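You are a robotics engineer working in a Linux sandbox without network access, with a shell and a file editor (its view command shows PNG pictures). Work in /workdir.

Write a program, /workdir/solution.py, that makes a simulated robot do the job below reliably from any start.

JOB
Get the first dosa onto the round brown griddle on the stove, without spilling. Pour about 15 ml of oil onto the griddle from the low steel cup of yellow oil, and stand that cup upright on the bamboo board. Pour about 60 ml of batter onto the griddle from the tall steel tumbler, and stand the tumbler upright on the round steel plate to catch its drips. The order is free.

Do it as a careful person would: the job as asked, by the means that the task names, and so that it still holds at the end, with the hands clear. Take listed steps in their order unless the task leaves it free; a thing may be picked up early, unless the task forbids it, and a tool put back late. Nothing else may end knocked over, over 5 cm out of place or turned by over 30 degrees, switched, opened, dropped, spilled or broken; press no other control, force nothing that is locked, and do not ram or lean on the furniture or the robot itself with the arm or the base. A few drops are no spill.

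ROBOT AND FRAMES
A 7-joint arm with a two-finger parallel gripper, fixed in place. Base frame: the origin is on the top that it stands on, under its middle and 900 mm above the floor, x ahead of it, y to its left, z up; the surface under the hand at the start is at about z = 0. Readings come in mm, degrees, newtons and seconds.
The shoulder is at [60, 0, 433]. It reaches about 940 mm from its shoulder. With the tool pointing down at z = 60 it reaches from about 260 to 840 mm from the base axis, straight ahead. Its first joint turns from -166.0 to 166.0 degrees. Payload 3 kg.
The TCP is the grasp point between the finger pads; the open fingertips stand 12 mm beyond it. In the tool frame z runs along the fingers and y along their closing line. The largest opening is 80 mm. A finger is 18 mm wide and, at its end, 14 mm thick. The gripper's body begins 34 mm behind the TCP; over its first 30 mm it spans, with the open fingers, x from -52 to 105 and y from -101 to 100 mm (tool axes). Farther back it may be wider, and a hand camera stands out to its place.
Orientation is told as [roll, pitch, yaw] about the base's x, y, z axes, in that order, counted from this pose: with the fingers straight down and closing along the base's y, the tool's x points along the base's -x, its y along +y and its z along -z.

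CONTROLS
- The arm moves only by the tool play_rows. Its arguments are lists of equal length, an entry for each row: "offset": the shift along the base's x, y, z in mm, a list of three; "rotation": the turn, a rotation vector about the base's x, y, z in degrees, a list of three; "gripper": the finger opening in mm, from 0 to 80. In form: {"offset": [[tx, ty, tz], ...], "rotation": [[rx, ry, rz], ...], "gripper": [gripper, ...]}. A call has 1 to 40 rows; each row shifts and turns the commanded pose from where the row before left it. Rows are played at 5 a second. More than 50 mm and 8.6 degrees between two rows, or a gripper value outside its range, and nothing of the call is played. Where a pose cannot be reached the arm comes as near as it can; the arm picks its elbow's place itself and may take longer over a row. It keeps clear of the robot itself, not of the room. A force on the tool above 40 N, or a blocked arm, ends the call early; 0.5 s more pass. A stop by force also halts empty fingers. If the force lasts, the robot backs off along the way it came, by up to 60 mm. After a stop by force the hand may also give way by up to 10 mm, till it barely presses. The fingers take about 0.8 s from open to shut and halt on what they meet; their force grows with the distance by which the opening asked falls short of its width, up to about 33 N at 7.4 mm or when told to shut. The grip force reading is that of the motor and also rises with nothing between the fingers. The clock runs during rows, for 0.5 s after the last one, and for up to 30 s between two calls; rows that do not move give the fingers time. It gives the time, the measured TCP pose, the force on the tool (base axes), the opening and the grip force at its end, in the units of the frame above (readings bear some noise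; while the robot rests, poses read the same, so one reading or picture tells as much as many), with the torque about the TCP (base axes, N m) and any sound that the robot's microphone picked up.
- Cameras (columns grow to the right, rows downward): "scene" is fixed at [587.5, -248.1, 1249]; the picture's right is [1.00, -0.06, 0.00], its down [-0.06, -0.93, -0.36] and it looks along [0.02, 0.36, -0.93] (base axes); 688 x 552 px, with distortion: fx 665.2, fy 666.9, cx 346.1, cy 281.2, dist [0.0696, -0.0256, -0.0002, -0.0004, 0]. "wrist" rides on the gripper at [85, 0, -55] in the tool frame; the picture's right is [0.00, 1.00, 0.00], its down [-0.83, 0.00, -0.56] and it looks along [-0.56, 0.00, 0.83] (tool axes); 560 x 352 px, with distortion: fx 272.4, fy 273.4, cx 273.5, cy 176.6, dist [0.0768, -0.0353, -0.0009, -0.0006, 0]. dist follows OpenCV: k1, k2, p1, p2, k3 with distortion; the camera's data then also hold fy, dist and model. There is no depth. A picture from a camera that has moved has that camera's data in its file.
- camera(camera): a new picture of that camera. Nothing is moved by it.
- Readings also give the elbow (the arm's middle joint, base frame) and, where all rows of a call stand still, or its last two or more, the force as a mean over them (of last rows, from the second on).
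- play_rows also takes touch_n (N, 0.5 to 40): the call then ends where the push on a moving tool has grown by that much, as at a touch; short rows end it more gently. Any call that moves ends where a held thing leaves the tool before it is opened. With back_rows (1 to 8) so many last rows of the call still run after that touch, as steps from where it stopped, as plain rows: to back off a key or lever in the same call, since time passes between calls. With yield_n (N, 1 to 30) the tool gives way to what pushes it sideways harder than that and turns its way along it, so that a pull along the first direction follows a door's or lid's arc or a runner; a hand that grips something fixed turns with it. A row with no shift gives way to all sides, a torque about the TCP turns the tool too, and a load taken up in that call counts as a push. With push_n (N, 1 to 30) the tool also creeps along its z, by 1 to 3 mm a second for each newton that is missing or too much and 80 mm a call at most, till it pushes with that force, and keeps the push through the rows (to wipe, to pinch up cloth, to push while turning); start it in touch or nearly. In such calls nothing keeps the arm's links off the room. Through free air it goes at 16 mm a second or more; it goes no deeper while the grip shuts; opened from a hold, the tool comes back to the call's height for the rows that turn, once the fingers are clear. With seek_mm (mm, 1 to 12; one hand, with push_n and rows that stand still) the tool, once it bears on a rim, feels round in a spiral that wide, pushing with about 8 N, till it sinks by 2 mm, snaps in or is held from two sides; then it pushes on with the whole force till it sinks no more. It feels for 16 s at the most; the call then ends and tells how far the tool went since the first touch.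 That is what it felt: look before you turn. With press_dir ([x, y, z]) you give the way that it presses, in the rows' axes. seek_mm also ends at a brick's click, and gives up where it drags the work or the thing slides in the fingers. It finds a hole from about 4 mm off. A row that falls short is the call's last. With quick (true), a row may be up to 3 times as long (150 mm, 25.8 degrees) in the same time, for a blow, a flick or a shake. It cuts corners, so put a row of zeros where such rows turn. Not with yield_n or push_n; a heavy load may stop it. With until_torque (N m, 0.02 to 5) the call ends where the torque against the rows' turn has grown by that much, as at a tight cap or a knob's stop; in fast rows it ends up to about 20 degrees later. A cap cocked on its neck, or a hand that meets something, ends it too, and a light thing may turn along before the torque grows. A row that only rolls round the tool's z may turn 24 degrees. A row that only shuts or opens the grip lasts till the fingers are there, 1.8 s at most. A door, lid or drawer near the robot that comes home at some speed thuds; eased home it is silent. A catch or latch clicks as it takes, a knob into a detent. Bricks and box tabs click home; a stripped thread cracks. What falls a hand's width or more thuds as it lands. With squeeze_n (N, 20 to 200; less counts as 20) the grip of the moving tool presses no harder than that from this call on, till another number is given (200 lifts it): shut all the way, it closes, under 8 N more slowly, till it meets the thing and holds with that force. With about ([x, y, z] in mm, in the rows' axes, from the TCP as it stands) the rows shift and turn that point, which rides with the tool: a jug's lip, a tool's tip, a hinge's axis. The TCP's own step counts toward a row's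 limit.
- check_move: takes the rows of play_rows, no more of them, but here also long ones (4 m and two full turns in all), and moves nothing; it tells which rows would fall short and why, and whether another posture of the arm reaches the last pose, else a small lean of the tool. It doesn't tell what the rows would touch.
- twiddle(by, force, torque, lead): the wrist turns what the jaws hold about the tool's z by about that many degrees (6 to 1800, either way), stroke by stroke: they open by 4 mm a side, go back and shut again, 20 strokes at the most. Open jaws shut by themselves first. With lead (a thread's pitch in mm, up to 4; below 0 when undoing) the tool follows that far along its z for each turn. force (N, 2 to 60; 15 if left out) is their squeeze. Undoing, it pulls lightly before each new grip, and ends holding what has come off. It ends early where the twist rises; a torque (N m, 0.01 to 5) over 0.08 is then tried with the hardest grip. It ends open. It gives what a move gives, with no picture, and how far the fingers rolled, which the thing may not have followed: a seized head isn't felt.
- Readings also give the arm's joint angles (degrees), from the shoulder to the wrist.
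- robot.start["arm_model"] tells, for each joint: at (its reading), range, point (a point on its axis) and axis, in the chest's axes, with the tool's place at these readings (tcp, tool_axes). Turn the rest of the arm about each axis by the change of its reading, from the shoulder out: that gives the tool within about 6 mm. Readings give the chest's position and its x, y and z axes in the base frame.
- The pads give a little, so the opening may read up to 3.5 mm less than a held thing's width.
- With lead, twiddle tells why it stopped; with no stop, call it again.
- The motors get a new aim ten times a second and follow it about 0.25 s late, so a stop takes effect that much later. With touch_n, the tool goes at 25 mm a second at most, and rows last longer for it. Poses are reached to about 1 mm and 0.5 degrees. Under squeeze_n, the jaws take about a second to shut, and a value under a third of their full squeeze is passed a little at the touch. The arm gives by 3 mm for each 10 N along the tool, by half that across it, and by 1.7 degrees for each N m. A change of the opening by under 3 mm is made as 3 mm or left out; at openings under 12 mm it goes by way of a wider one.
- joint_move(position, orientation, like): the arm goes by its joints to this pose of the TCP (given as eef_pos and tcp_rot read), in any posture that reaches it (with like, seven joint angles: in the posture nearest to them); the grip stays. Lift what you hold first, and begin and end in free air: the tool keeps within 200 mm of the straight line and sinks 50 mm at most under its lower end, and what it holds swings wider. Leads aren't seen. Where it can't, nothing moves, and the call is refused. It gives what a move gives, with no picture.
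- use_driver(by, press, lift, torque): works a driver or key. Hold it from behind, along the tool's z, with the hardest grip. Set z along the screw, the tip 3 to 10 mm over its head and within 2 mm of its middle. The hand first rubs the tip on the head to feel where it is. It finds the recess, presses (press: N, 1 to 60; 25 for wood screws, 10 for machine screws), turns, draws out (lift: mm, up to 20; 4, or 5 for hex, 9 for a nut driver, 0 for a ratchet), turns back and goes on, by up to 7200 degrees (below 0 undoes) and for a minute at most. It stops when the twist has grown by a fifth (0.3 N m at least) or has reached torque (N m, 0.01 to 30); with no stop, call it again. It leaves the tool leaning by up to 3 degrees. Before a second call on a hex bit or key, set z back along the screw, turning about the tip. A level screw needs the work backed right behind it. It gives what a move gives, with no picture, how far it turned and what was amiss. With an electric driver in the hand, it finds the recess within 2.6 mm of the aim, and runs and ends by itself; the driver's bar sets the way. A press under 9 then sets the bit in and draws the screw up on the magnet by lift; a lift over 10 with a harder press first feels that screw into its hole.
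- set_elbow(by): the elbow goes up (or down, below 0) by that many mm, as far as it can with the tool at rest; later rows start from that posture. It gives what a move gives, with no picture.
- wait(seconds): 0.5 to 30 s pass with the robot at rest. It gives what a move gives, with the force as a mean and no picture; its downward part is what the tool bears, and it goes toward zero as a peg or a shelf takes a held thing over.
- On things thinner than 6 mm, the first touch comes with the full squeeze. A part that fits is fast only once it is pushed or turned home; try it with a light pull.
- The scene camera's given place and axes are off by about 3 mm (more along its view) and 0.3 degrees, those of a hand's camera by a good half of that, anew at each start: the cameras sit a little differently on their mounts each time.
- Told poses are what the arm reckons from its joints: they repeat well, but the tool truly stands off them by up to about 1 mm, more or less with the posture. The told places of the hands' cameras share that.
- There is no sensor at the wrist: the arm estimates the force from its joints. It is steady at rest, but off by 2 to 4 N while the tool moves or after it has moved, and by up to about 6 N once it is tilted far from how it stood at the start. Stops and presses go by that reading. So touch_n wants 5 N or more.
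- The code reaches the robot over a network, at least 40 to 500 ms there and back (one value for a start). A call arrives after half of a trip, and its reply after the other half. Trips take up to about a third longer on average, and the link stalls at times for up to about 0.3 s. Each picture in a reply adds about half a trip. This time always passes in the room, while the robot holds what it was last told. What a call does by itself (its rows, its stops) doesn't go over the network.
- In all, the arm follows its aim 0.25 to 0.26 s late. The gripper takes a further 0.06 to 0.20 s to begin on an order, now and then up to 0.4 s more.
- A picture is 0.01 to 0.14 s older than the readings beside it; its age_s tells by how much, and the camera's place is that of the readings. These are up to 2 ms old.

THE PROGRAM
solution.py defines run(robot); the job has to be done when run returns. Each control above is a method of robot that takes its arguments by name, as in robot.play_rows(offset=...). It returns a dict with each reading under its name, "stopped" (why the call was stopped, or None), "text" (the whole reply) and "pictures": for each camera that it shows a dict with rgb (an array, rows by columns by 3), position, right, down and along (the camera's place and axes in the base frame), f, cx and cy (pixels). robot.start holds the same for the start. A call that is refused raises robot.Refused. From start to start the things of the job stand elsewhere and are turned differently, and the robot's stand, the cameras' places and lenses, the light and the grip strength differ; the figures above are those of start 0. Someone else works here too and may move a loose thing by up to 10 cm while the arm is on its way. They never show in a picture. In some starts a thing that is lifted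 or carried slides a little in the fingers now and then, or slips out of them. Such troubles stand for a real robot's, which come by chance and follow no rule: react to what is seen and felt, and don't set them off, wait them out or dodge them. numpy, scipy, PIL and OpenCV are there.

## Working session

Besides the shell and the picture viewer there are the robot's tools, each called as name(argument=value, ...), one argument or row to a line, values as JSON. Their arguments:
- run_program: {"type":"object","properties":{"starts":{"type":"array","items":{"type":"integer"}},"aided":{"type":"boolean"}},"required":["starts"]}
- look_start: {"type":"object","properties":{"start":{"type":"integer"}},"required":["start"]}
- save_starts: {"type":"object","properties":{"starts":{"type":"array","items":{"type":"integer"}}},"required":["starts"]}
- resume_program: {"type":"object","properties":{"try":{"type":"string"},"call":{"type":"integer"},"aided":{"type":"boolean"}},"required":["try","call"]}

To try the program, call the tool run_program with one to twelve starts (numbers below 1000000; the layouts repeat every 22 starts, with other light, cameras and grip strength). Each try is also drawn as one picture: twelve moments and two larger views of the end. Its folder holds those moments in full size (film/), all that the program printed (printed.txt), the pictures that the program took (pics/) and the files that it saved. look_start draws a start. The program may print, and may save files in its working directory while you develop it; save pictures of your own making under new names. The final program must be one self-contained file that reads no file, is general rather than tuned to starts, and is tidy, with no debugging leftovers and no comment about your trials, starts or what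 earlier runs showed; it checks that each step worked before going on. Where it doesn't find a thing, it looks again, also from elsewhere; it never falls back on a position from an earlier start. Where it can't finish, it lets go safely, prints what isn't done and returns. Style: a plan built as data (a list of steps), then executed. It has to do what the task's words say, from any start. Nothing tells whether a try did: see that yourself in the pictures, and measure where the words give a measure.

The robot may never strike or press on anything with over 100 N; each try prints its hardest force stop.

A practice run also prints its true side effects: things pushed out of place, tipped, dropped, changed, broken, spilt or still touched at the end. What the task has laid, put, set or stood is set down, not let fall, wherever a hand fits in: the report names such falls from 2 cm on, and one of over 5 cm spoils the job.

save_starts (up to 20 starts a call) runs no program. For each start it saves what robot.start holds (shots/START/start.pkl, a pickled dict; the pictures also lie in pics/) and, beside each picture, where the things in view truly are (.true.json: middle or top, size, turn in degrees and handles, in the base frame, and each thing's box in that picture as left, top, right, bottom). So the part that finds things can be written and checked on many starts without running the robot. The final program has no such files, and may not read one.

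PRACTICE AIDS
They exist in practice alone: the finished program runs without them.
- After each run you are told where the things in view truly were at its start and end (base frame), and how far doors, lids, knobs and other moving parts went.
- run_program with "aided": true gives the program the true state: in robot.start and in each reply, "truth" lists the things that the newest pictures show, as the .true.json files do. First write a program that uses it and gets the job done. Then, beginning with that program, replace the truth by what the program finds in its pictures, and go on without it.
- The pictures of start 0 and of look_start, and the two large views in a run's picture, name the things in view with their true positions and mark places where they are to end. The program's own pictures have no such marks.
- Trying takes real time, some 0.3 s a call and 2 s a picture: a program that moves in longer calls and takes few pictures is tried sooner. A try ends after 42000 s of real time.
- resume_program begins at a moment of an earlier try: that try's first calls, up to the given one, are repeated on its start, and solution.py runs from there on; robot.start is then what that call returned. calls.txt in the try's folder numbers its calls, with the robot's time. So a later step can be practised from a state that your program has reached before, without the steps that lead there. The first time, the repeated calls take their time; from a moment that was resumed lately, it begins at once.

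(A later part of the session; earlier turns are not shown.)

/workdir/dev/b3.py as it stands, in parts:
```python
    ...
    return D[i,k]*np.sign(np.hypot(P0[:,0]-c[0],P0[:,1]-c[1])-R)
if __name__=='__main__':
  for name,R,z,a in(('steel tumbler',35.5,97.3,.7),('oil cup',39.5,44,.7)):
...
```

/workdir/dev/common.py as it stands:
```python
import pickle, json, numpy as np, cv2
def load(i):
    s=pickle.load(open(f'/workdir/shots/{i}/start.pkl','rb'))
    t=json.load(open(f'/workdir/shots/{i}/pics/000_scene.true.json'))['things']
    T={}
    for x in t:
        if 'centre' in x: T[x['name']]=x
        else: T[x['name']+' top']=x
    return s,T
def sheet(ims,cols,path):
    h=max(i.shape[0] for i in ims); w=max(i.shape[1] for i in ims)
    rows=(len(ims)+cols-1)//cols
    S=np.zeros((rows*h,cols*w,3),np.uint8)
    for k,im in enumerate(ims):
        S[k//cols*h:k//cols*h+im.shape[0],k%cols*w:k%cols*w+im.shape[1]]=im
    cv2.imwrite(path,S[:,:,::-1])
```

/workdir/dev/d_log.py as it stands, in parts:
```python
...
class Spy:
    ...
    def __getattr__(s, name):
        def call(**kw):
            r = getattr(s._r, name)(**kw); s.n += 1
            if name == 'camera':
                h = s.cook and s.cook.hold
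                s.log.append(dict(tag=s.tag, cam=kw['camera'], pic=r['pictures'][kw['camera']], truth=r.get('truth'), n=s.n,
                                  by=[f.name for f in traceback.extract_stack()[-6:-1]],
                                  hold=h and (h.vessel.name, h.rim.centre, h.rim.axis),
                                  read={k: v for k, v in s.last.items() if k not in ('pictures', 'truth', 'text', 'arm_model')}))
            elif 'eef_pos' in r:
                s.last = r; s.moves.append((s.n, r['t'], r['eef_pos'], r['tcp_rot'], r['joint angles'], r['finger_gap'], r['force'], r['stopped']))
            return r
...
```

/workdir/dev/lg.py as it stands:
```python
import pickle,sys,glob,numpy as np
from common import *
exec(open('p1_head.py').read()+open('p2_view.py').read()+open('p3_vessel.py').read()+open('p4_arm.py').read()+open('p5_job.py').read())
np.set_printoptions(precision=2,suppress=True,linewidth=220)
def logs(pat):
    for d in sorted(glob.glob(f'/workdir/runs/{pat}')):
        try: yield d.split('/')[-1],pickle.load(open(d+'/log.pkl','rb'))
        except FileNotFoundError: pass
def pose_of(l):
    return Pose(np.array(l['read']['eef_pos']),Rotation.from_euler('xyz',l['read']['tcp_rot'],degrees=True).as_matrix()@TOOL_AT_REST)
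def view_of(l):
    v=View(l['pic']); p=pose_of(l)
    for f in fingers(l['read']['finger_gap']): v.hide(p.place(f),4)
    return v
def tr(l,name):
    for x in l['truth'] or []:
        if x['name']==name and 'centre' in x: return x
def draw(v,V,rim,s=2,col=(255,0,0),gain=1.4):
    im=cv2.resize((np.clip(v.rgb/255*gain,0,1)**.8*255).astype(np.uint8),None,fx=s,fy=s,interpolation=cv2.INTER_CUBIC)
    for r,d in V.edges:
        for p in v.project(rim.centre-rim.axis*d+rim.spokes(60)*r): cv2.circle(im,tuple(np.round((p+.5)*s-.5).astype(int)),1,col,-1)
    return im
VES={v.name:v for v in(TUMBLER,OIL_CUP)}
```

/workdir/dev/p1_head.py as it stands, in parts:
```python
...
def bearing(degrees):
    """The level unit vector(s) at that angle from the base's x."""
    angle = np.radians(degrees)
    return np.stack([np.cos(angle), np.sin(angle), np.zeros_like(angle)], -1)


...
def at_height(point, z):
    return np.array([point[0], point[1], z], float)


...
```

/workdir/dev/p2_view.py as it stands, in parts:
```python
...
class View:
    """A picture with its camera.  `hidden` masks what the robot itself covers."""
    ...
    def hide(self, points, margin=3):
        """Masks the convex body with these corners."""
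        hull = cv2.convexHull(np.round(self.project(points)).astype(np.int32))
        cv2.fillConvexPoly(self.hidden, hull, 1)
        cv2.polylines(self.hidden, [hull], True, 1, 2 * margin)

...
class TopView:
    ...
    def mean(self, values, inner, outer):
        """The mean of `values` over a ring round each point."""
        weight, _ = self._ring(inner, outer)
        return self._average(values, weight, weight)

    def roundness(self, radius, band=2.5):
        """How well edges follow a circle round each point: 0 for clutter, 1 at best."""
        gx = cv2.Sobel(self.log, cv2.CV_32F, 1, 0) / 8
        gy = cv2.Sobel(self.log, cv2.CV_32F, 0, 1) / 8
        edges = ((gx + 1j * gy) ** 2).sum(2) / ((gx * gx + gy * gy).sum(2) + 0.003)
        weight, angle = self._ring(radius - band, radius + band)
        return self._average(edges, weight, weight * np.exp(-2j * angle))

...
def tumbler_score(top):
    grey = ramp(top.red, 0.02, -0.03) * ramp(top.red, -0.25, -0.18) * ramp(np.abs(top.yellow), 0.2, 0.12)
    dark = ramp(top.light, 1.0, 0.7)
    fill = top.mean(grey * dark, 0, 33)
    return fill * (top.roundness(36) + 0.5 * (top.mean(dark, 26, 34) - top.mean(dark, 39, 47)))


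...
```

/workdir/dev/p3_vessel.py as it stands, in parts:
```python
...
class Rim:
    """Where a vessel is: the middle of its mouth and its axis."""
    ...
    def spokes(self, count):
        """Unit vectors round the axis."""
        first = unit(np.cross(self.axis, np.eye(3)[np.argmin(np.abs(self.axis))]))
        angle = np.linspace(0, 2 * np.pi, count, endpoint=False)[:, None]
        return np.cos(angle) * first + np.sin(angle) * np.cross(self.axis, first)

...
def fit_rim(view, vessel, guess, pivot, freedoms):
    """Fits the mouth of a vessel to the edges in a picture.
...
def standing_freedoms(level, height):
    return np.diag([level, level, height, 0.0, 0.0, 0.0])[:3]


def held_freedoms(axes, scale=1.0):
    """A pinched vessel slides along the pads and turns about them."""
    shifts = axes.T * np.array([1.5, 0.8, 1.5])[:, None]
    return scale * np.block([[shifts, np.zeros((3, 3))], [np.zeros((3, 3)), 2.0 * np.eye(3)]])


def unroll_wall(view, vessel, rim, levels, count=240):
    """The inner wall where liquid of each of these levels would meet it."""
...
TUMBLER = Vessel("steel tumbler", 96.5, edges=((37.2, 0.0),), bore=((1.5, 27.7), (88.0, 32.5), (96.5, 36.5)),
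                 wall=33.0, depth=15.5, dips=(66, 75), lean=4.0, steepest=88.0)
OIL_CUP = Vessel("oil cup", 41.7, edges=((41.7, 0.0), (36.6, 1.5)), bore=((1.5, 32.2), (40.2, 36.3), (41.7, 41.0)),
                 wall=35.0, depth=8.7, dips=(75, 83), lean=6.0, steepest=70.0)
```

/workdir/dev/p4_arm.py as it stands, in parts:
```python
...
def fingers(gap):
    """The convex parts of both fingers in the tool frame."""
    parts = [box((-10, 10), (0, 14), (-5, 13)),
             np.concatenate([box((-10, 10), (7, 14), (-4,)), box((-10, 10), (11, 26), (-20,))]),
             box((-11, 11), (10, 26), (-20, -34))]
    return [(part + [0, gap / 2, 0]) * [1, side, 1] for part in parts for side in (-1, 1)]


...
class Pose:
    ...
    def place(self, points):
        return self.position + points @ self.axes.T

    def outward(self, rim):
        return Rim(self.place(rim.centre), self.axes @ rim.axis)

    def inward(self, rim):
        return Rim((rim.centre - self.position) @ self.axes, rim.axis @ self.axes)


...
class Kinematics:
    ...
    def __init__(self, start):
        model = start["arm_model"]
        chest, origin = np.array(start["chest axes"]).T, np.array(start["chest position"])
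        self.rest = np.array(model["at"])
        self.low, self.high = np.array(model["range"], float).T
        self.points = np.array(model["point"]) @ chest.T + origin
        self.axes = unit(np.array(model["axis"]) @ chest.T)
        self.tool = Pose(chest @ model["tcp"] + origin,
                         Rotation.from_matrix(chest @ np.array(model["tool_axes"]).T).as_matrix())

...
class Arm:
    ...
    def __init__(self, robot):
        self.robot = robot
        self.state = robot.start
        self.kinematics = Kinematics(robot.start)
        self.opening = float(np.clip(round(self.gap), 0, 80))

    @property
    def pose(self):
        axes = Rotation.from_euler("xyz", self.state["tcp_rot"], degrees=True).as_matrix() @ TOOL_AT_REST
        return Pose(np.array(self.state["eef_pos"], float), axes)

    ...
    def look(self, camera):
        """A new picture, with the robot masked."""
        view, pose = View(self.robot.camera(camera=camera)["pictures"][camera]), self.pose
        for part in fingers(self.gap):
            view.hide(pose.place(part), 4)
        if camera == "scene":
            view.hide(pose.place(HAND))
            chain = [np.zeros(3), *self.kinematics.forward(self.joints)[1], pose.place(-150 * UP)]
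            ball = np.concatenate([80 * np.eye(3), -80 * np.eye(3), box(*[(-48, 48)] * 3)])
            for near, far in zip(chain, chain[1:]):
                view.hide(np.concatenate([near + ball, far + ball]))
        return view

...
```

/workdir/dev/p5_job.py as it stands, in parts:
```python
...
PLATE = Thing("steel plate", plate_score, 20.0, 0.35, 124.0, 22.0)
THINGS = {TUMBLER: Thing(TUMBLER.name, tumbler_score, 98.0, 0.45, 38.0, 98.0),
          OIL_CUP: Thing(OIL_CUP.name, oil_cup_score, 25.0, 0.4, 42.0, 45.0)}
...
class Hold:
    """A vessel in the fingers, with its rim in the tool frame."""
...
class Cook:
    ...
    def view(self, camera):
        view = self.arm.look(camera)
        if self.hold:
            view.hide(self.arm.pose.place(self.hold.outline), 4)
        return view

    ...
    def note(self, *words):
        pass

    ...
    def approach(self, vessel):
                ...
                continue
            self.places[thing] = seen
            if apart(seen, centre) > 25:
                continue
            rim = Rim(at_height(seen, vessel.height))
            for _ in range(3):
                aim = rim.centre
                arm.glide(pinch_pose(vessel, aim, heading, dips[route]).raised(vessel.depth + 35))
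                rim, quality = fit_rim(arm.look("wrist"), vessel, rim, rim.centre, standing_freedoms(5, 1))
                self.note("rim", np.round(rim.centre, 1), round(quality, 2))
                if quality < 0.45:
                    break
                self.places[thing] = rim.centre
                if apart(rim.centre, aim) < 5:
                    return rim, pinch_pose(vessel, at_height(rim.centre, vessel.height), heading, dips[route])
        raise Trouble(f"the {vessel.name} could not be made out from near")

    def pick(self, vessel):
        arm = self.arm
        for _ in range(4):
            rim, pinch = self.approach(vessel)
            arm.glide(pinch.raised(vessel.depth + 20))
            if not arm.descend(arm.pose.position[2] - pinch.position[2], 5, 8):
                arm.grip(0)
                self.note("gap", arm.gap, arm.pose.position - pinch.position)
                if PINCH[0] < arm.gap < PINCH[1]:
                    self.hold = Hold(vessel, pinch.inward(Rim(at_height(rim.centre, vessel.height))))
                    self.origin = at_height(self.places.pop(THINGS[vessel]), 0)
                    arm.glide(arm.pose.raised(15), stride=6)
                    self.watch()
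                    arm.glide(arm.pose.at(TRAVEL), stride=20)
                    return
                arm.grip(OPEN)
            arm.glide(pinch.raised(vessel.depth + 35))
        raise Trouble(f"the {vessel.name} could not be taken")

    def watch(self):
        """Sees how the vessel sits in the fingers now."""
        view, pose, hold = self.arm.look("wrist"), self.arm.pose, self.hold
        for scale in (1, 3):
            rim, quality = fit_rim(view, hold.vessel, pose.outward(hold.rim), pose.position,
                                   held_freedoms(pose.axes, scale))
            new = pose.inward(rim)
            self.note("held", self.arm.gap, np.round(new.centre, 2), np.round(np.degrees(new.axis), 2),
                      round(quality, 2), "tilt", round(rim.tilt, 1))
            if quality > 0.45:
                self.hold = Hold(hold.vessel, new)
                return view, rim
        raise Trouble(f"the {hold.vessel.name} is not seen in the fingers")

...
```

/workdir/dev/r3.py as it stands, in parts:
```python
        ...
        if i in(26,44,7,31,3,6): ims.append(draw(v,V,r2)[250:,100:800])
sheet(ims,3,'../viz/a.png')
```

View /workdir/viz/a.png

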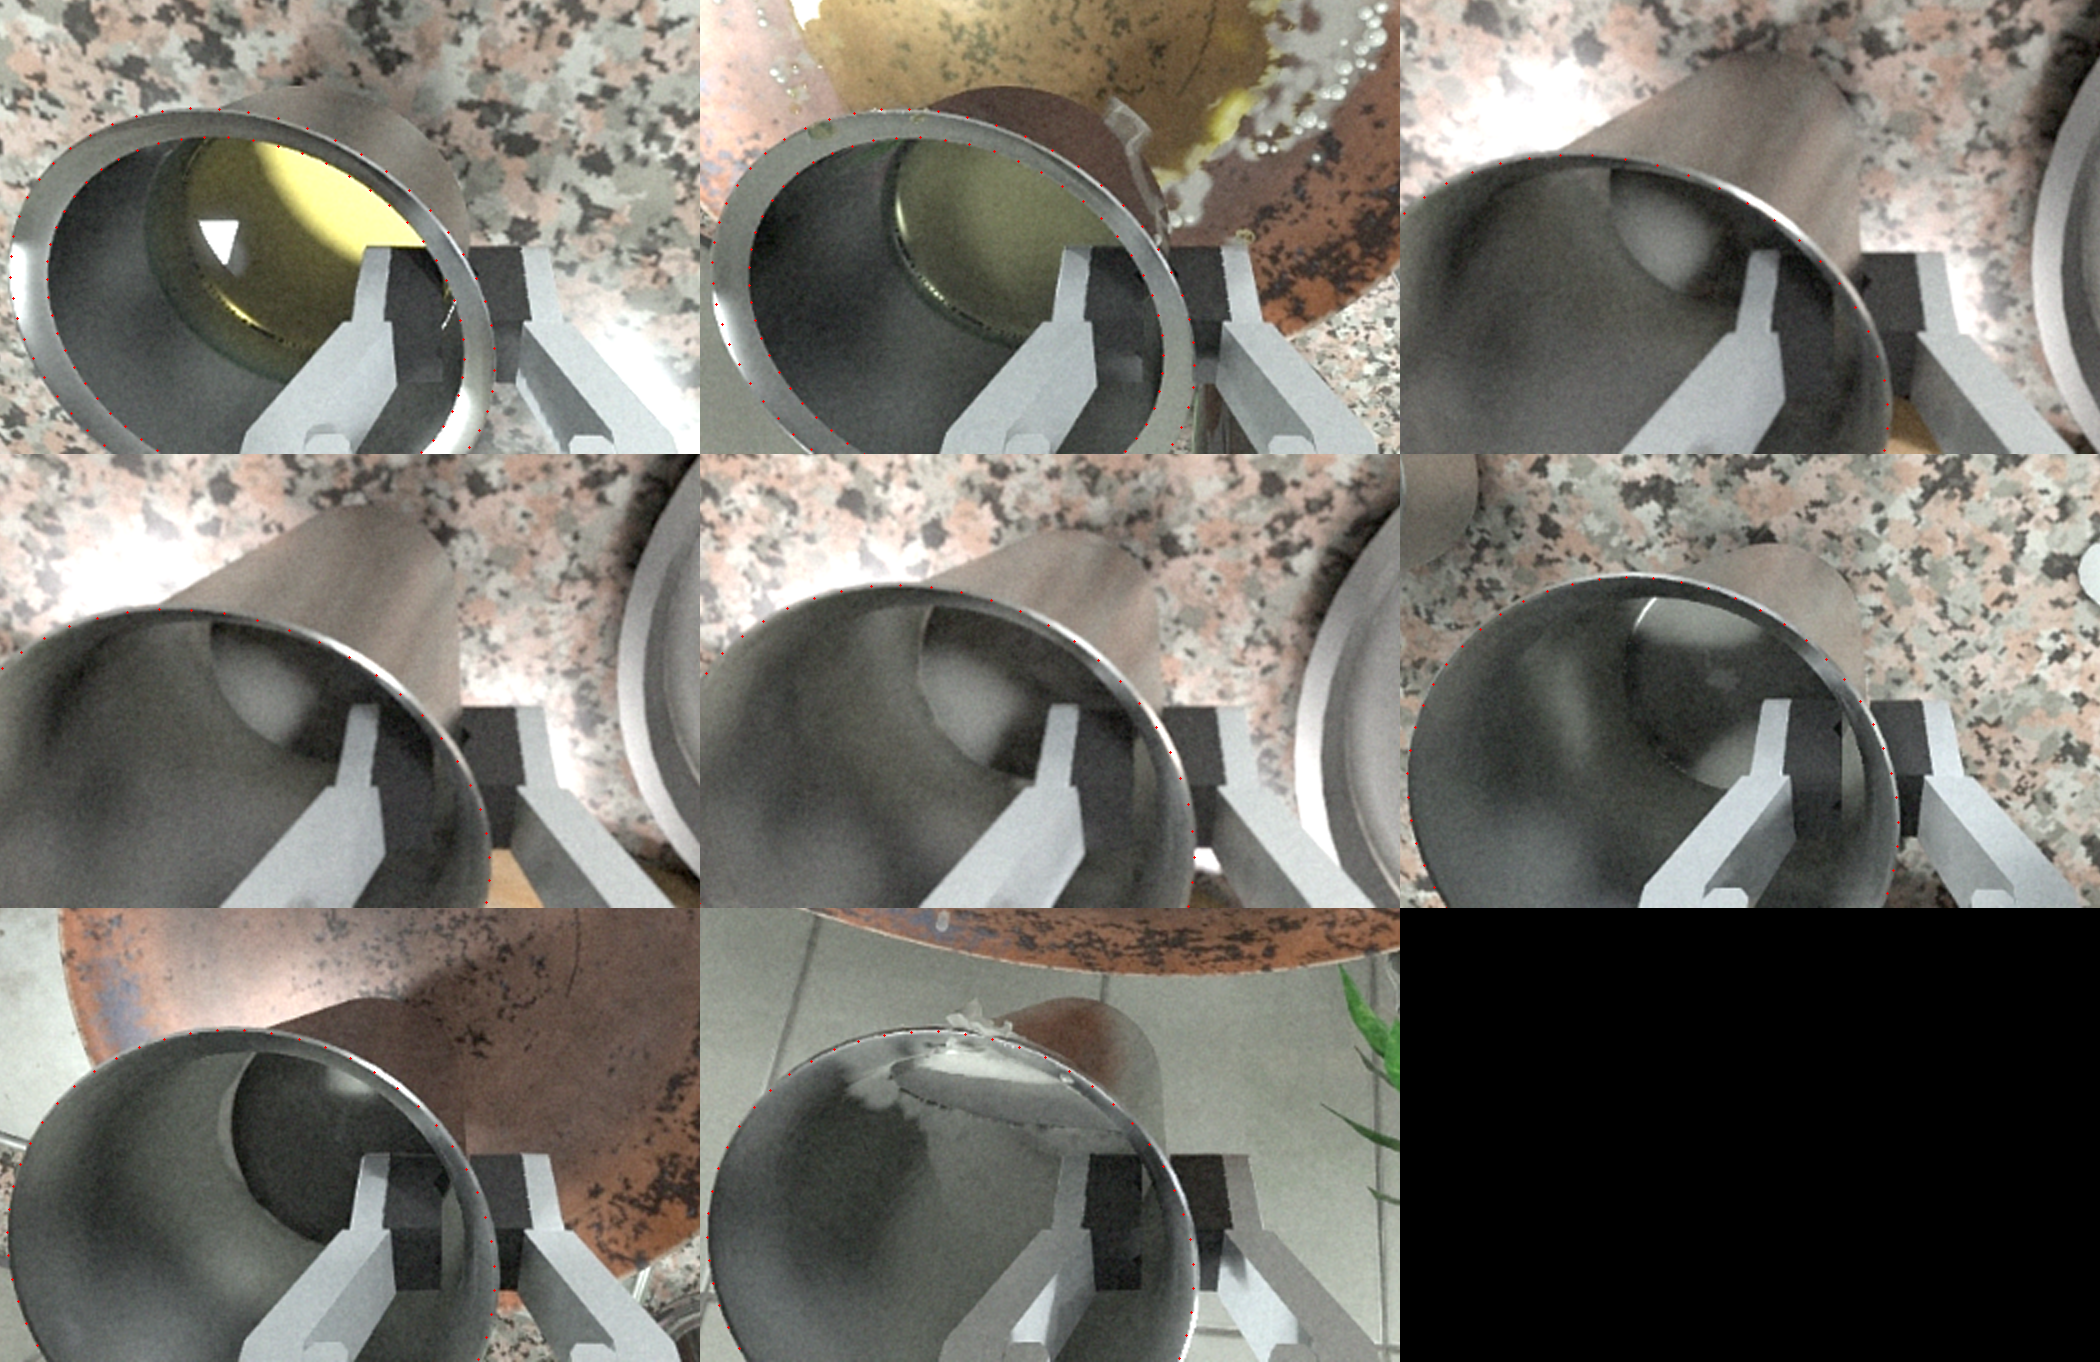

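```bash
cd /workdir/dev; python3 - <<'E'
s=open('p4_arm.py').read()
s=s.replace("""np.array(model["range"], float).T
""","""np.array(model["range"], float).T
        self.low[3] = max(self.low[3], 30.0)    # below this the elbow is stretched out
""")
s=s.replace("""        self.opening = float(np.clip(round(self.gap), 0, 80))
""","""        self.opening = float(np.clip(round(self.gap), 0, 80))
        self.eye_shift = np.zeros(3)    # how far the wrist camera sits off its told place, in tool axes
""")
s=s.replace("""        for part in fingers(self.gap):
            view.hide(pose.place(part), 4)
        if camera == "scene":
""","""        if camera == "wrist":
            view.eye += pose.axes @ self.eye_shift
        for part in fingers(self.gap):
            view.hide(pose.place(part), 4)
        if camera == "scene":
""")
open('p4_arm.py','w').write(s)
s=open('p5_job.py').read()
s=s.replace("""                rim, quality = fit_rim(arm.look("wrist"), vessel, rim, rim.centre, standing_freedoms(5, 1))
                self.note("rim", np.round(rim.centre, 1), round(quality, 2))
                if quality < 0.45:
                    break
""","""                view = arm.look("wrist")
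                rim, quality = fit_rim(view, vessel, rim, rim.centre, standing_freedoms(5, 4))
                self.note("rim", np.round(rim.centre, 1), round(quality, 2))
                if quality < 0.45 or abs(rim.centre[2] - vessel.height) > 12:
                    break
                rim = Rim(rim.centre + view.axes[2] * (vessel.height - rim.centre[2]) / view.axes[2, 2])
""")
s=s.replace("""                    self.hold = Hold(vessel, pinch.inward(Rim(at_height(rim.centre, vessel.height))))
""","""                    expected = pinch.inward(rim)
                    self.hold = Hold(vessel, expected)
                    self.watch((2.5,))
                    arm.eye_shift += expected.centre - self.hold.rim.centre
                    self.note("eye", arm.eye_shift)
                    self.hold = Hold(vessel, Rim(expected.centre, self.hold.rim.axis))
""")
s=s.replace("def watch(self):","def watch(self, scales=(1, 3)):").replace("for scale in (1, 3):","for scale in scales:")
s=s.replace('98.0, 0.45, 38.0, 98.0','96.5, 0.45, 38.0, 98.0')
open('p5_job.py','w').write(s)
s=open('p2_view.py').read()
s=s.replace("top.roundness(36)","top.roundness(37)").replace("top.mean(dark, 26, 34) - top.mean(dark, 39, 47)","top.mean(dark, 27, 35) - top.mean(dark, 40, 48)")
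open('p2_view.py','w').write(s)
s=open('d_log.py').read()
s=s.replace("hold=h and","eye=s.cook.arm.eye_shift.copy(), hold=h and")
open('d_log.py','w').write(s)
s=open('lg.py').read()
s=s.replace("    v=View(l['pic']); p=pose_of(l)\n","    v=View(l['pic']); p=pose_of(l)\n    if l['cam']=='wrist': v.eye+=p.axes@l.get('eye',np.zeros(3))\n")
open('lg.py','w').write(s)
E
./mk.sh p1_head.py p2_view.py p3_vessel.py p4_arm.py p5_job.py d_log.py d1.py
```

```text
(no output)
```

run_program(
  starts=[0,8,17,21],
  aided=true,
)

```text
start 0: the program ran to its end; ended at 255 s after 106 calls; force stops 0; side effects: none; picture: runs/013_start0/film.png
truly, at the start (base frame, mm): oil cup middle [699.0, -78.0, 22.0], turned -16.0 degrees; tawa griddle middle [874.0, 277.0, 154.0], turned -38.0 degrees; bamboo board top [290.0, 280.0, 18.0], turned 0.0 degrees; steel tumbler middle [656.0, 56.0, 49.0], turned 112.0 degrees; steel plate top [321.0, -45.0, 4.0], turned -103.0 degrees; bamboo board middle [290.0, 280.0, 9.0], turned 0.0 degrees
truly, at the end (base frame, mm): oil cup middle [384.0, 287.0, 40.0], turned 121.0 degrees; tawa griddle middle [874.0, 277.0, 154.0], turned -38.0 degrees; bamboo board top [290.0, 280.0, 18.0], turned 0.0 degrees; steel tumbler middle [323.0, -42.0, 53.0], turned 31.0 degrees; steel plate top [321.0, -45.0, 4.0], turned -103.0 degrees; bamboo board middle [290.0, 280.0, 9.0], turned 0.0 degrees; steel ladle middle [571.0, 268.0, 16.0], turned 88.0 degrees; red check tea towel middle [359.0, 545.0, 3.0], its own corners [[461.0, 469.0, 1.0], [462.0, 475.0, 3.0], [454.0, 473.0, 4.0], [452.0, 471.0, 7.0]], 26% lying open; salt tin lid middle [130.0, 535.0, 56.0], turned 0.0 degrees; money plant middle [578.0,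 539.0, 113.0], turned 0.0 degrees; teaspoon middle [205.0, 540.0, 7.0], turned 85.0 degrees; salt tin middle [130.0, 535.0, 25.0], turned 0.0 degrees; steel plate middle [321.0, -45.0, 11.0], turned -103.0 degrees; glass saucer middle [585.0, 542.0, 8.0], turned 0.0 degrees
truly, parts that move: left stove knob turns from 0 (shut) to 165 (open) degrees: 0 at the start, 0 to 0 on the way, 0 at the end; top right drawer unit drawer slides from 0 (shut) to 475 (open) mm: 0 at the start, 0 to 0 on the way, 0 at the end; second right drawer unit drawer slides from 0 (shut) to 475 (open) mm: 0 at the start, 0 to 0 on the way, 0 at the end; right stove knob turns from 0 (shut) to 165 (open) degrees: 0 at the start, 0 to 0 on the way, 0 at the end; dial turns from 0 (shut) to 355 (open) degrees: 0 at the start, 0 to 0 on the way, 0 at the end
80] held 4.9 [  5.35 -34.19 -11.1 ] [ 23.52  -4.16 -52.08] 0.83 tilt 0.5
[37 p12 t95] held 4.9 [  5.45 -34.01 -11.54] [ 23.04  -4.23 -52.29] 0.89 tilt 77.4
[37 p12 t95] [  -1.5   67.9   33.2   61.3   27.3   59.8 -110.1]
[40 p13 t105] held 4.9 [  5.3  -34.59 -11.26] [ 23.44  -4.88 -52.05] 0.9 tilt 1.2
[42 p14 t108] spot steel plate 1.29 [324. -45.  20.]
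[42 p14 t108] stand -217.88955891797937 -150
[44 p15 t116] spot steel plate 1.05 [322. -49.  20.]
[45 p16 t116] held 4.6 [  2.35 -34.18 -11.32] [ 16.17  -4.53 -54.78] 0.87 tilt 8.1
[47 p17 t119] spot steel plate 0.75 [320. -51.  20.]
[49 p17 t124] down True [0.12 0.1  0.39] [-1.5, -0.8, -0.2]
[52 p18 t128] stood [-0.83  1.02 97.4 ] 0.86
[54 p18 t132] pick 143.07836358456575 0 75
[56 p19 t136] spot oil cup 1.0 [697. -76.  25.]
[58 p20 t140] rim [699.3 -79.8  42.5] 0.7
[61 p20 t145] gap 4.2 [ 0.51 -0.61  0.7 ]
[62 p21 t145] held 4.2 [  0.24 -36.82  -5.69] [ 13.15  -7.47 -55.26] 0.81 tilt 2.0
[62 p21 t145] eye [ 0.68 -2.62 -3.81]
[64 p22 t147] held 3.8 [  0.65 -35.8   -5.02] [ 12.9   -7.87 -55.27] 0.83 tilt 2.7
[66 p23 t153] held 3.8 [  0.2  -35.84  -4.6 ] [ 10.13  -7.84 -55.85] 0.84 tilt 4.8
[66 p23 t153] pour 293.2047294290278 150
[68 p24 t161] spot griddle 0.75 [801. 337. 140.]
[71 p25 t166] held 3.8 [  0.93 -36.65  -4.55] [  9.69  -8.03 -55.9 ] 0.81 tilt 0.3
[75 p26 t179] held 3.8 [  0.58 -36.44  -4.54] [  9.85  -7.77 -55.91] 0.85 tilt 42.2
[75 p26 t179] [   7.3   58.1   23.3   70.8   17.5   48.2 -103.1]
[78 p27 t186] held 3.8 [  0.8  -36.38  -4.42] [  9.61  -8.35 -55.86] 0.78 tilt 0.4
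[82 p28 t199] held 3.8 [  0.91 -36.62  -4.41] [  9.66  -7.68 -55.95] 0.89 tilt 46.8
[82 p28 t199] [   3.6   59.6   27.6   70.9   18.9   48.4 -105.5]
[85 p29 t207] held 3.8 [  0.71 -36.33  -4.25] [  9.55  -7.74 -55.96] 0.78 tilt 0.3
[89 p30 t221] held 3.8 [  0.72 -36.7   -4.48] [  9.4   -7.51 -56.02] 0.81 tilt 51.9
[89 p30 t221] [   1.7   62.    29.5   68.1   21.9   52.  -107.6]
[92 p31 t229] held 3.8 [  1.03 -36.27  -4.54] [  9.56  -7.77 -55.96] 0.78 tilt 0.3
[94 p32 t233] board [384. 288.  18.] 141.0319112825179
[94 p32 t233] stand -85.41539277482309 -20
[96 p33 t238] board [334. 259.  18.] 144.0
[97 p34 t238] held 3.8 [  0.67 -36.52  -4.59] [  9.45  -7.8  -55.97] 0.84 tilt 0.5
[99 p35 t242] board [292. 253.  18.] 69.0
[101 p35 t248] down True [0.45 0.16 0.27] [0.4, 0.3, 0.3]
[104 p36 t251] stood [ 0.44 -0.19 41.79] 0.87
q min [  -1.5  -26.4  -32.2   52.7  -50.5    4.8 -110.1] max [ 57.6  68.   33.2 164.   44.5  78.3  49.8]

start 8: the program ran to its end; ended at 24 s after 16 calls; force stops 0; side effects: steel tumbler is still touched; picture: runs/013_start8/film.png
truly, at the start (base frame, mm): oil cup middle [890.0, -13.0, 22.0], turned -59.0 degrees; tawa griddle middle [874.0, 277.0, 154.0], turned -38.0 degrees; bamboo board top [290.0, 280.0, 18.0], turned 0.0 degrees; steel tumbler middle [744.0, 56.0, 49.0], turned -115.0 degrees; steel plate top [380.0, -10.0, 4.0], turned 0.0 degrees; bamboo board middle [290.0, 280.0, 9.0], turned 0.0 degrees; steel ladle middle [571.0, 268.0, 16.0], turned 88.0 degrees
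truly, at the end (base frame, mm): oil cup middle [890.0, -13.0, 22.0], turned -59.0 degrees; tawa griddle middle [874.0, 277.0, 154.0], turned -38.0 degrees; bamboo board top [290.0, 280.0, 18.0], turned 0.0 degrees; steel tumbler middle [753.0, 114.0, 252.0], turned -69.0 degrees; steel plate top [380.0, -10.0, 4.0], turned 0.0 degrees; left stove knob middle [860.0, 154.0, 58.0], turned to 0.0 degrees (shut 0.0, open 165.0); steel ladle middle [571.0, 268.0, 16.0], turned 88.0 degrees; right stove knob middle [1080.0, 154.0, 58.0], turned to 0.0 degrees (shut 0.0, open 165.0)
truly, parts that move: left stove knob turns from 0 (shut) to 165 (open) degrees: 0 at the start, 0 to 0 on the way, 0 at the end; right stove knob turns from 0 (shut) to 165 (open) degrees: 0 at the start, 0 to 0 on the way, 0 at the end
35 -32.04  -9.9 ] [ 23.05  -3.98 -52.3 ] 0.95 tilt 0.4
[10 p3 t14] eye [ 1.   -1.96 -2.12]
[12 p4 t16] held 5.5 [  5.36 -34.14 -11.87] [ 22.9   -4.13 -52.36] 0.96 tilt 0.6
[14 p5 t20] held 5.5 [  5.11 -34.1  -11.88] [ 23.13  -4.07 -52.26] 0.96 tilt 0.4
[14 p5 t20] pour 290.3175516934349 180
Traceback (most recent call last):
  File "solution.py", line 852, in dev_run
    try: work(cook)
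         ~~~~^^^^^^
  File "solution.py", line 861, in work
    c.pick(v); h = c.carry_to_griddle(); g = c.places[GRIDDLE]
                   ~~~~~~~~~~~~~~~~~~^^
  File "solution.py", line 772, in carry_to_griddle
    arm.glide(route(heading)[0].at(TRAVEL), twist)
    ~~~~~~~~~^^^^^^^^^^^^^^^^^^^^^^^^^^^^^^^^^^^^^
  File "solution.py", line 484, in glide
    self.sweep(lambda share: Pose(start.position + share * shift,
    ~~~~~~~~~~^^^^^^^^^^^^^^^^^^^^^^^^^^^^^^^^^^^^^^^^^^^^^^^^^^^
  File "solution.py", line 471, in sweep
    if self.play([path((leg + share) / legs) for share in shares]):
       ~~~~~~~~~^^^^^^^^^^^^^^^^^^^^^^^^^^^^^^^^^^^^^^^^^^^^^^^^^^
  File "solution.py", line 460, in play
    self.state = self.robot.play_rows(offset=[(b.position - a.position).tolist() for a, b in pairs],
                 ~~~~~~~~~~~~~~~~~~~~^^^^^^^^^^^^^^^^^^^^^^^^^^^^^^^^^^^^^^^^^^^^^^^^^^^^^^^^^^^^^^^
  File "solution.py", line 837, in call
    r = getattr(s._r, name)(**kw); s.n += 1
Refused: row 1 steps farther than a row can; nothing moved
q min [  8.4 -15.9 -17.5  25.3  -2.3  52.1  32.5] max [ 41.6  70.5  -6.6 143.8  37.3 107.1  58.3]

start 17: the program ran to its end; ended at 242 s after 106 calls; force stops 0; side effects: none; picture: runs/013_start17/film.png
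truly, at the start (base frame, mm): oil cup middle [647.0, -561.0, 22.0], turned 175.0 degrees; tawa griddle middle [814.0, -422.0, 154.0], turned -83.0 degrees; bamboo board top [403.0, -7.0, 18.0], turned -45.0 degrees; steel tumbler middle [342.0, -371.0, 49.0], turned -7.0 degrees; steel plate top [161.0, -224.0, 4.0], turned 49.0 degrees
truly, at the end (base frame, mm): oil cup middle [476.0, -54.0, 40.0], turned 152.0 degrees; tawa griddle middle [814.0, -422.0, 154.0], turned -83.0 degrees; bamboo board top [403.0, -7.0, 18.0], turned -45.0 degrees; steel tumbler middle [164.0, -219.0, 53.0], turned -114.0 degrees; bamboo board middle [403.0, -7.0, 9.0], turned -45.0 degrees; steel ladle middle [593.0, -214.0, 16.0], turned 43.0 degrees; red check tea towel middle [639.0, 131.0, 3.0], its own corners [[657.0, 5.0, 1.0], [662.0, 10.0, 3.0], [656.0, 14.0, 4.0], [653.0, 13.0, 7.0]], 26% lying open; salt tin lid middle [470.0, 287.0, 56.0], turned -45.0 degrees; teaspoon middle [527.0, 237.0, 7.0], turned 40.0 degrees; salt tin middle [470.0, 287.0, 25.0], turned -45.0 degrees; money plant middle [790.0, -27.0, 113.0], turned -45.0 degrees; glass saucer middle [797.0, -30.0, 8.0], turned -45.0 degrees
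truly, parts that move: left stove knob turns from 0 (shut) to 165 (open) degrees: 0 at the start, 0 to 0 on the way, 0 at the end; top right drawer unit drawer slides from 0 (shut) to 475 (open) mm: 0 at the start, 0 to 0 on the way, 0 at the end; right stove knob turns from 0 (shut) to 165 (open) degrees: 0 at the start, 0 to 0 on the way, 0 at the end; dial turns from 0 (shut) to 355 (open) degrees: 0 at the start, 0 to 0 on the way, 0 at the end
4.6  -52.08] 0.9 tilt 0.6
[37 p12 t90] held 5.1 [  5.38 -34.63 -11.05] [ 23.25  -4.35 -52.19] 0.9 tilt 77.4
[37 p12 t90] [ -48.    64.    29.2   66.5   33.9   56.3 -112.6]
[40 p13 t100] held 5.1 [  5.3  -34.49 -11.75] [ 22.74  -3.77 -52.46] 0.83 tilt 0.7
[42 p14 t102] spot steel plate 1.12 [ 162. -219.   20.]
[42 p14 t102] stand 72.19801160204756 -170
[44 p15 t110] spot steel plate 0.92 [ 158. -225.   20.]
[45 p16 t110] held 5.1 [  5.85 -34.38 -11.57] [ 22.58  -4.53 -52.47] 0.89 tilt 0.5
[47 p17 t113] spot steel plate 0.68 [ 156. -227.   20.]
[49 p17 t118] down True [ 0.33  0.15 -0.38] [-1.5, 0.5, -1.1]
[52 p18 t122] stood [-1.57  0.06 93.19] 0.76
[54 p18 t125] pick 243.94982071469332 170 75
[56 p19 t134] spot oil cup 1.0 [ 652. -561.   25.]
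[58 p20 t137] rim [ 652.  -560.5   42.7] 0.81
[61 p20 t142] gap 5.1 [ 0.62 -0.53  1.2 ]
[62 p21 t142] held 5.1 [ -0.65 -38.03  -4.62] [ 13.67  -6.5  -55.26] 0.85 tilt 1.0
[62 p21 t142] eye [ 2.6  -3.13 -2.88]
[64 p22 t144] held 5.1 [  0.91 -36.15  -4.57] [ 13.82  -7.5  -55.1 ] 0.86 tilt 1.8
[66 p23 t149] held 5.1 [  1.08 -36.18  -4.46] [ 14.06  -8.2  -54.94] 0.88 tilt 2.4
[66 p23 t149] pour 244.0637449307153 0
[68 p24 t154] spot griddle 0.78 [ 808. -327.  140.]
[71 p25 t159] held 5.1 [  0.93 -36.22  -4.47] [ 13.99  -8.38 -54.93] 0.9 tilt 0.0
[75 p26 t171] held 5.1 [  0.69 -36.14  -3.62] [ 14.03  -7.57 -55.03] 0.81 tilt 42.3
[75 p26 t171] [ -34.5   54.6   15.    73.8   22.3   45.6 -103.3]
[78 p27 t178] held 4.8 [  0.8  -35.97  -4.31] [ 14.    -8.06 -54.97] 0.86 tilt 0.3
[82 p28 t190] held 4.8 [  0.71 -36.22  -3.75] [ 13.8   -7.32 -55.13] 0.83 tilt 46.8
[82 p28 t190] [ -36.8   55.7   16.9   72.6   25.8   48.  -106.2]
[85 p29 t198] held 4.8 [  0.67 -36.33  -4.19] [ 13.99  -8.01 -54.98] 0.86 tilt 0.9
[89 p30 t210] held 4.8 [  0.71 -36.42  -3.55] [ 13.58  -7.67 -55.13] 0.83 tilt 51.5
[89 p30 t210] [ -40.6   57.    21.2   72.5   27.6   48.5 -108.9]
[92 p31 t218] held 4.8 [  0.77 -36.41  -4.3 ] [ 13.82  -8.18 -55.  ] 0.84 tilt 0.6
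[94 p32 t221] board [477. -54.  18.] 146.50938536489735
[94 p32 t221] stand 215.78229153098056 -30
[96 p33 t227] board [421. -53.  18.] 133.2216198670471
[97 p34 t227] held 4.8 [  0.59 -36.23  -4.37] [ 13.61  -8.54 -55.  ] 0.8 tilt 0.4
[99 p35 t230] board [403. -50.  18.] 51.61395160225576
[101 p35 t235] down True [-0.01  0.14  0.74] [-1.1, 1.1, 0.7]
[104 p36 t238] stood [ 0.01  0.18 42.43] 0.79
q min [ -48.   -30.6  -42.4   53.   -30.2    8.9 -112.6] max [ 17.3  77.3  29.2 165.1  60.9  72.1  50.1]

start 21: the program ran to its end; ended at 135 s after 54 calls; force stops 0; side effects: none; picture: runs/013_start21/film.png
truly, at the start (base frame, mm): oil cup middle [814.0, 97.0, 22.0], turned -175.0 degrees; tawa griddle middle [874.0, 277.0, 154.0], turned -38.0 degrees; bamboo board top [290.0, 280.0, 18.0], turned 0.0 degrees; steel tumbler middle [610.0, -88.0, 49.0], turned 125.0 degrees; steel plate top [279.0, -41.0, 4.0], turned 83.0 degrees; bamboo board middle [290.0, 280.0, 9.0], turned 0.0 degrees; salt tin lid middle [130.0, 535.0, 56.0], turned 0.0 degrees; red check tea towel middle [359.0, 545.0, 3.0], its own corners [[461.0, 469.0, 1.0], [462.0, 475.0, 3.0], [454.0, 473.0, 4.0], [452.0, 471.0, 7.0]], 26% lying open
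truly, at the end (base frame, mm): oil cup middle [814.0, 97.0, 22.0], turned -175.0 degrees; tawa griddle middle [874.0, 277.0, 154.0], turned -38.0 degrees; bamboo board top [290.0, 280.0, 18.0], turned 0.0 degrees; steel tumbler middle [279.0, -36.0, 53.0], turned 90.0 degrees; steel plate top [279.0, -41.0, 4.0], turned 83.0 degrees; steel plate middle [279.0, -41.0, 11.0], turned 83.0 degrees; bamboo board middle [290.0, 280.0, 9.0], turned 0.0 degrees
truly, parts that move: left stove knob turns from 0 (shut) to 165 (open) degrees: 0 at the start, 0 to 0 on the way, 0 at the end; right stove knob turns from 0 (shut) to 165 (open) degrees: 0 at the start, 0 to 0 on the way, 0 at the end
p0 t2] pick 180.0 0 66
[4 p1 t7] spot steel tumbler 1.02 [611. -87.  96.]
[6 p2 t10] rim [611.5 -88.   96.6] 0.83
[9 p2 t16] gap 5.1 [ 0.67 -0.41  0.1 ]
[10 p3 t16] held 5.1 [  5.04 -31.77 -12.58] [ 22.73  -2.68 -52.53] 0.94 tilt 1.7
[10 p3 t16] eye [ 0.31 -2.23  0.56]
[12 p4 t18] held 5.1 [  5.56 -34.1  -11.75] [ 22.45  -3.59 -52.59] 0.94 tilt 1.1
[14 p5 t22] held 5.1 [  5.31 -34.04 -11.71] [ 22.54  -3.65 -52.55] 0.93 tilt 1.0
[14 p5 t22] pour 290.03346156146023 110
[16 p6 t29] spot griddle 1.14 [802. 338. 140.]
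[19 p7 t33] held 4.8 [  6.91 -33.93 -11.27] [ 22.66  -4.07 -52.47] 0.95 tilt 0.4
[23 p8 t48] held 4.8 [  7.06 -34.13 -12.07] [ 23.63  -4.52 -52.  ] 0.79 tilt 67.0
[23 p8 t48] [   4.    62.1   26.4   63.3   23.5   57.5 -104.6]
[26 p9 t57] held 4.8 [  7.09 -33.97 -11.88] [ 23.24  -4.78 -52.15] 0.91 tilt 0.3
[30 p10 t72] held 4.8 [  7.09 -33.89 -12.74] [ 22.6   -4.29 -52.48] 0.91 tilt 71.1
[30 p10 t72] [   1.5   64.2   28.8   63.3   26.9   57.3 -108.1]
[33 p11 t82] held 4.8 [  6.89 -33.88 -11.96] [ 23.01  -4.9  -52.24] 0.88 tilt 1.0
[37 p12 t97] held 4.8 [  6.81 -33.86 -12.14] [ 22.59  -4.13 -52.49] 0.89 tilt 77.6
[37 p12 t97] [  -1.    67.7   32.1   61.3   29.6   59.2 -111.1]
[40 p13 t108] held 4.8 [  6.73 -33.99 -12.02] [ 22.96  -4.9  -52.26] 0.91 tilt 0.9
[42 p14 t110] spot steel plate 1.21 [279. -39.  20.]
[42 p14 t110] stand -218.36006618411076 -150
[44 p15 t118] spot steel plate 1.04 [279. -43.  20.]
[45 p16 t118] held 4.8 [  5.27 -33.53 -12.34] [ 22.27  -4.47 -52.6 ] 0.89 tilt 0.9
[47 p17 t122] spot steel plate 0.7 [279. -45.  20.]
[49 p17 t127] down True [-0.58  0.68  0.59] [0.5, -2.2, 0.9]
[52 p18 t131] stood [-0.47  1.08 98.31] 0.86
Traceback (most recent call last):
  File "solution.py", line 852, in dev_run
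    try: work(cook)
         ~~~~^^^^^^
  File "solution.py", line 861, in work
    c.pick(v); h = c.carry_to_griddle(); g = c.places[GRIDDLE]
    ~~~~~~^^^
  File "solution.py", line 726, in pick
    rim, pinch = self.approach(vessel)
                 ~~~~~~~~~~~~~^^^^^^^^
  File "solution.py", line 697, in approach
    route, heading, twist = arm.choose(list(dips), self.obstacles(thing))
                            ~~~~~~~~~~^^^^^^^^^^^^^^^^^^^^^^^^^^^^^^^^^^^
  File "solution.py", line 541, in choose
    raise Trouble("no way of the hand is clear and within reach")
<run_path>.Trouble: no way of the hand is clear and within reach
q min [  -1.   -32.5  -33.6   51.2  -18.8   26.1 -111.1] max [ 51.5  67.7  32.1 167.9  50.4  75.2  52.1]
```

```bash
cd /workdir/dev; head -22 ../runs/013_start0/printed.txt; head -12 ../runs/013_start8/printed.txt; python3 - <<'E'
from lg import *
for m in pickle.load(open('../runs/013_start8/moves.pkl','rb')): print(m[:6])
for n,L in logs('013_start0'):
    for i,l in enumerate(L):
        if l['hold'] and l['cam']=='wrist':
            t=tr(l,l['hold'][0]); print(i,l['tag'],l['read']['finger_gap'],t and t['tilt'])
E
```

```text
[1 p0 t0] spot griddle 1.15 [801. 339. 140.]
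[1 p0 t0] stove 358.0 320.0
[1 p0 t0] spot steel plate 1.24 [324. -45.  20.]
[1 p0 t0] spot steel tumbler 1.06 [657.  57.  96.]
[1 p0 t0] spot oil cup 1.0 [699. -78.  25.]
[2 p0 t2] pick 220.10000000000002 40 66
[4 p1 t6] spot steel tumbler 0.85 [653.  55.  96.]
[6 p2 t9] rim [654.6  57.5  92.4] 0.86
[9 p2 t15] gap 5.3 [0.68 0.63 0.7 ]
[10 p3 t15] held 5.3 [  5.72 -30.28  -7.34] [ 23.11  -4.05 -52.27] 0.92 tilt 0.2
[10 p3 t15] eye [-0.37 -3.72 -4.68]
[12 p4 t17] held 4.9 [  4.74 -33.73 -11.89] [ 22.81  -4.04 -52.41] 0.93 tilt 0.4
[14 p5 t22] held 4.9 [  5.43 -33.59 -12.18] [ 22.6   -4.06 -52.5 ] 0.9 tilt 0.6
[14 p5 t22] pour 290.3099843957367 70
[16 p6 t27] spot griddle 1.1 [801. 339. 140.]
[19 p7 t31] held 4.9 [  5.76 -33.5  -11.16] [ 22.84  -2.92 -52.46] 0.92 tilt 1.2
[23 p8 t45] held 4.9 [  5.02 -34.13 -11.29] [ 22.49  -3.88 -52.56] 0.77 tilt 65.3
[23 p8 t45] [   4.1   62.3   26.5   62.8   22.5   58.6 -104.3]
[26 p9 t55] held 4.9 [  5.   -34.08 -11.17] [ 23.49  -4.51 -52.06] 0.83 tilt 1.5
[30 p10 t70] held 4.9 [  5.26 -34.43 -11.32] [ 23.03  -4.2  -52.3 ] 0.88 tilt 71.5
[30 p10 t70] [   0.1   64.4   31.4   64.3   24.2   56.3 -107.5]
[33 p11 t80] held 4.9 [  5.35 -34.19 -11.1 ] [ 23.52  -4.16 -52.08] 0.83 tilt 0.5
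[1 p0 t0] spot griddle 1.29 [798. 333. 140.]
[1 p0 t0] stove 0.0 320.0
[1 p0 t0] spot steel plate 1.17 [381. -12.  20.]
[1 p0 t0] spot steel tumbler 0.86 [741.  54.  96.]
[1 p0 t0] spot oil cup 1.0 [888. -12.  25.]
[2 p0 t2] pick 110.0 -70 66
[4 p1 t7] spot steel tumbler 0.92 [743.  56.  96.]
[6 p2 t10] rim [743.9  54.9  95.6] 0.87
[9 p2 t14] gap 5.5 [-0.17 -0.1   0.5 ]
[10 p3 t14] held 5.5 [  4.35 -32.04  -9.9 ] [ 23.05  -3.98 -52.3 ] 0.95 tilt 0.4
[10 p3 t14] eye [ 1.   -1.96 -2.12]
[12 p4 t16] held 5.5 [  5.36 -34.14 -11.87] [ 22.9   -4.13 -52.36] 0.96 tilt 0.6
(2, 1.7, [416.4, 248.7, 381.6], [0.0, 0.0, 0.0], [41.6, -15.9, -6.6, 143.8, -2.3, 52.1, 36.7], 80.0)
(3, 6.7, [772.2, 65.1, 284.8], [-4.2, 24.1, -71.6], [10.0, 48.1, -15.9, 68.3, 33.1, 80.4, 58.3], 25.9)
(5, 9.6, [774.1, 67.2, 131.1], [-4.7, 23.8, -72.1], [9.7, 62.7, -14.6, 65.1, 36.7, 70.1, 54.5], 25.9)
(7, 10.9, [774.6, 65.7, 116.8], [-4.3, 24.1, -71.9], [9.1, 64.4, -14.1, 64.1, 37.1, 69.4, 53.9], 25.9)
(8, 13.0, [774.7, 66.2, 81.1], [-4.3, 24.1, -71.9], [8.4, 69.1, -13.2, 60.7, 37.3, 67.8, 53.6], 25.9)
(9, 14.4, [774.7, 66.3, 81.5], [-4.4, 24.1, -71.5], [8.4, 69.2, -13.2, 60.3, 37.1, 68.2, 53.5], 5.5)
(11, 16.3, [774.9, 66.2, 95.8], [-4.2, 24.1, -71.4], [8.6, 67.2, -13.4, 62.0, 36.9, 68.5, 53.4], 5.5)
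(13, 20.4, [775.0, 66.2, 285.3], [-4.2, 24.1, -71.4], [10.9, 49.0, -17.5, 66.9, 34.3, 81.4, 58.0], 5.5)
(15, 23.8, [766.2, 141.0, 284.8], [-4.2, 24.0, -26.1], [11.0, 70.5, -10.9, 25.3, 19.7, 107.1, 32.5], 5.4)
3 steel tumbler 5.3 0
4 steel tumbler 4.9 0
5 steel tumbler 4.9 1
6 steel tumbler 4.9 1
7 steel tumbler level 0 4.9 1
8 steel tumbler tip 66 4.9 66
9 steel tumbler level 66 4.9 1
10 steel tumbler tip 72 4.9 71
11 steel tumbler level 72 4.9 0
12 steel tumbler tip 78 4.9 77
13 steel tumbler level 78 4.9 0
15 steel tumbler 4.6 9
16 steel tumbler 4.6 9
17 steel tumbler 4.6 1
21 oil cup 4.2 2
22 oil cup 3.8 3
23 oil cup 3.8 5
24 oil cup 3.8 0
25 oil cup level 0 3.8 0
26 oil cup tip 42 3.8 42
27 oil cup level 42 3.8 0
28 oil cup tip 47 3.8 47
29 oil cup level 47 3.8 1
30 oil cup tip 52 3.8 52
31 oil cup level 52 3.8 0
33 oil cup 3.8 1
34 oil cup 3.8 1
35 oil cup 3.8 0
```

```bash
cd /workdir/dev; cat > u1.py <<'E'
from lg import *
def refit(l):
    V=VES[l['hold'][0]]; v=view_of(l); p=pose_of(l)
    r,q=fit_rim(v,V,p.outward(Rim(*l['hold'][1:])),p.position,held_freedoms(p.axes,2)); return V,v,r,q
def wall_pic(v,V,r,heading):
    hs=np.arange(V.height*(.62 if V is OIL_CUP else .55),-2,-.15 if V is OIL_CUP else -.3); n=900
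    u,seen=unroll_wall(v,V,r,hs,n); sp=r.spokes(n); k=np.argmax(sp@bearing(heading+130))
    u,seen=(np.roll(a,n//2-k,1)[:,n//2-190:n//2+190] for a in(u,seen))
    g=110/max(np.median(u[seen]),1); u=np.clip(u*g,0,255); u[~seen]*=[.4,.4,.7]
    for z in range(0,60,10 if V is TUMBLER else 5):
        i=np.argmin(abs(hs-z)); u[i,:8]=[255,0,0]
    return u.astype(np.uint8),hs
if __name__=='__main__':
    ims=[]
    for n,L in logs(sys.argv[1]):
        for l in L:
            if 'level' in l['tag']:
                V,v,r,q=refit(l); u,_=wall_pic(v,V,r,pose_of(l).heading); u=np.ascontiguousarray(u); cv2.putText(u,n[4:]+' '+l['tag'][-8:],(10,12),0,.45,(255,255,0)); ims.append(u)
    sheet(ims,4,'../viz/a.png')
E
python3 u1.py '013*'
```

```text
(no output)
```

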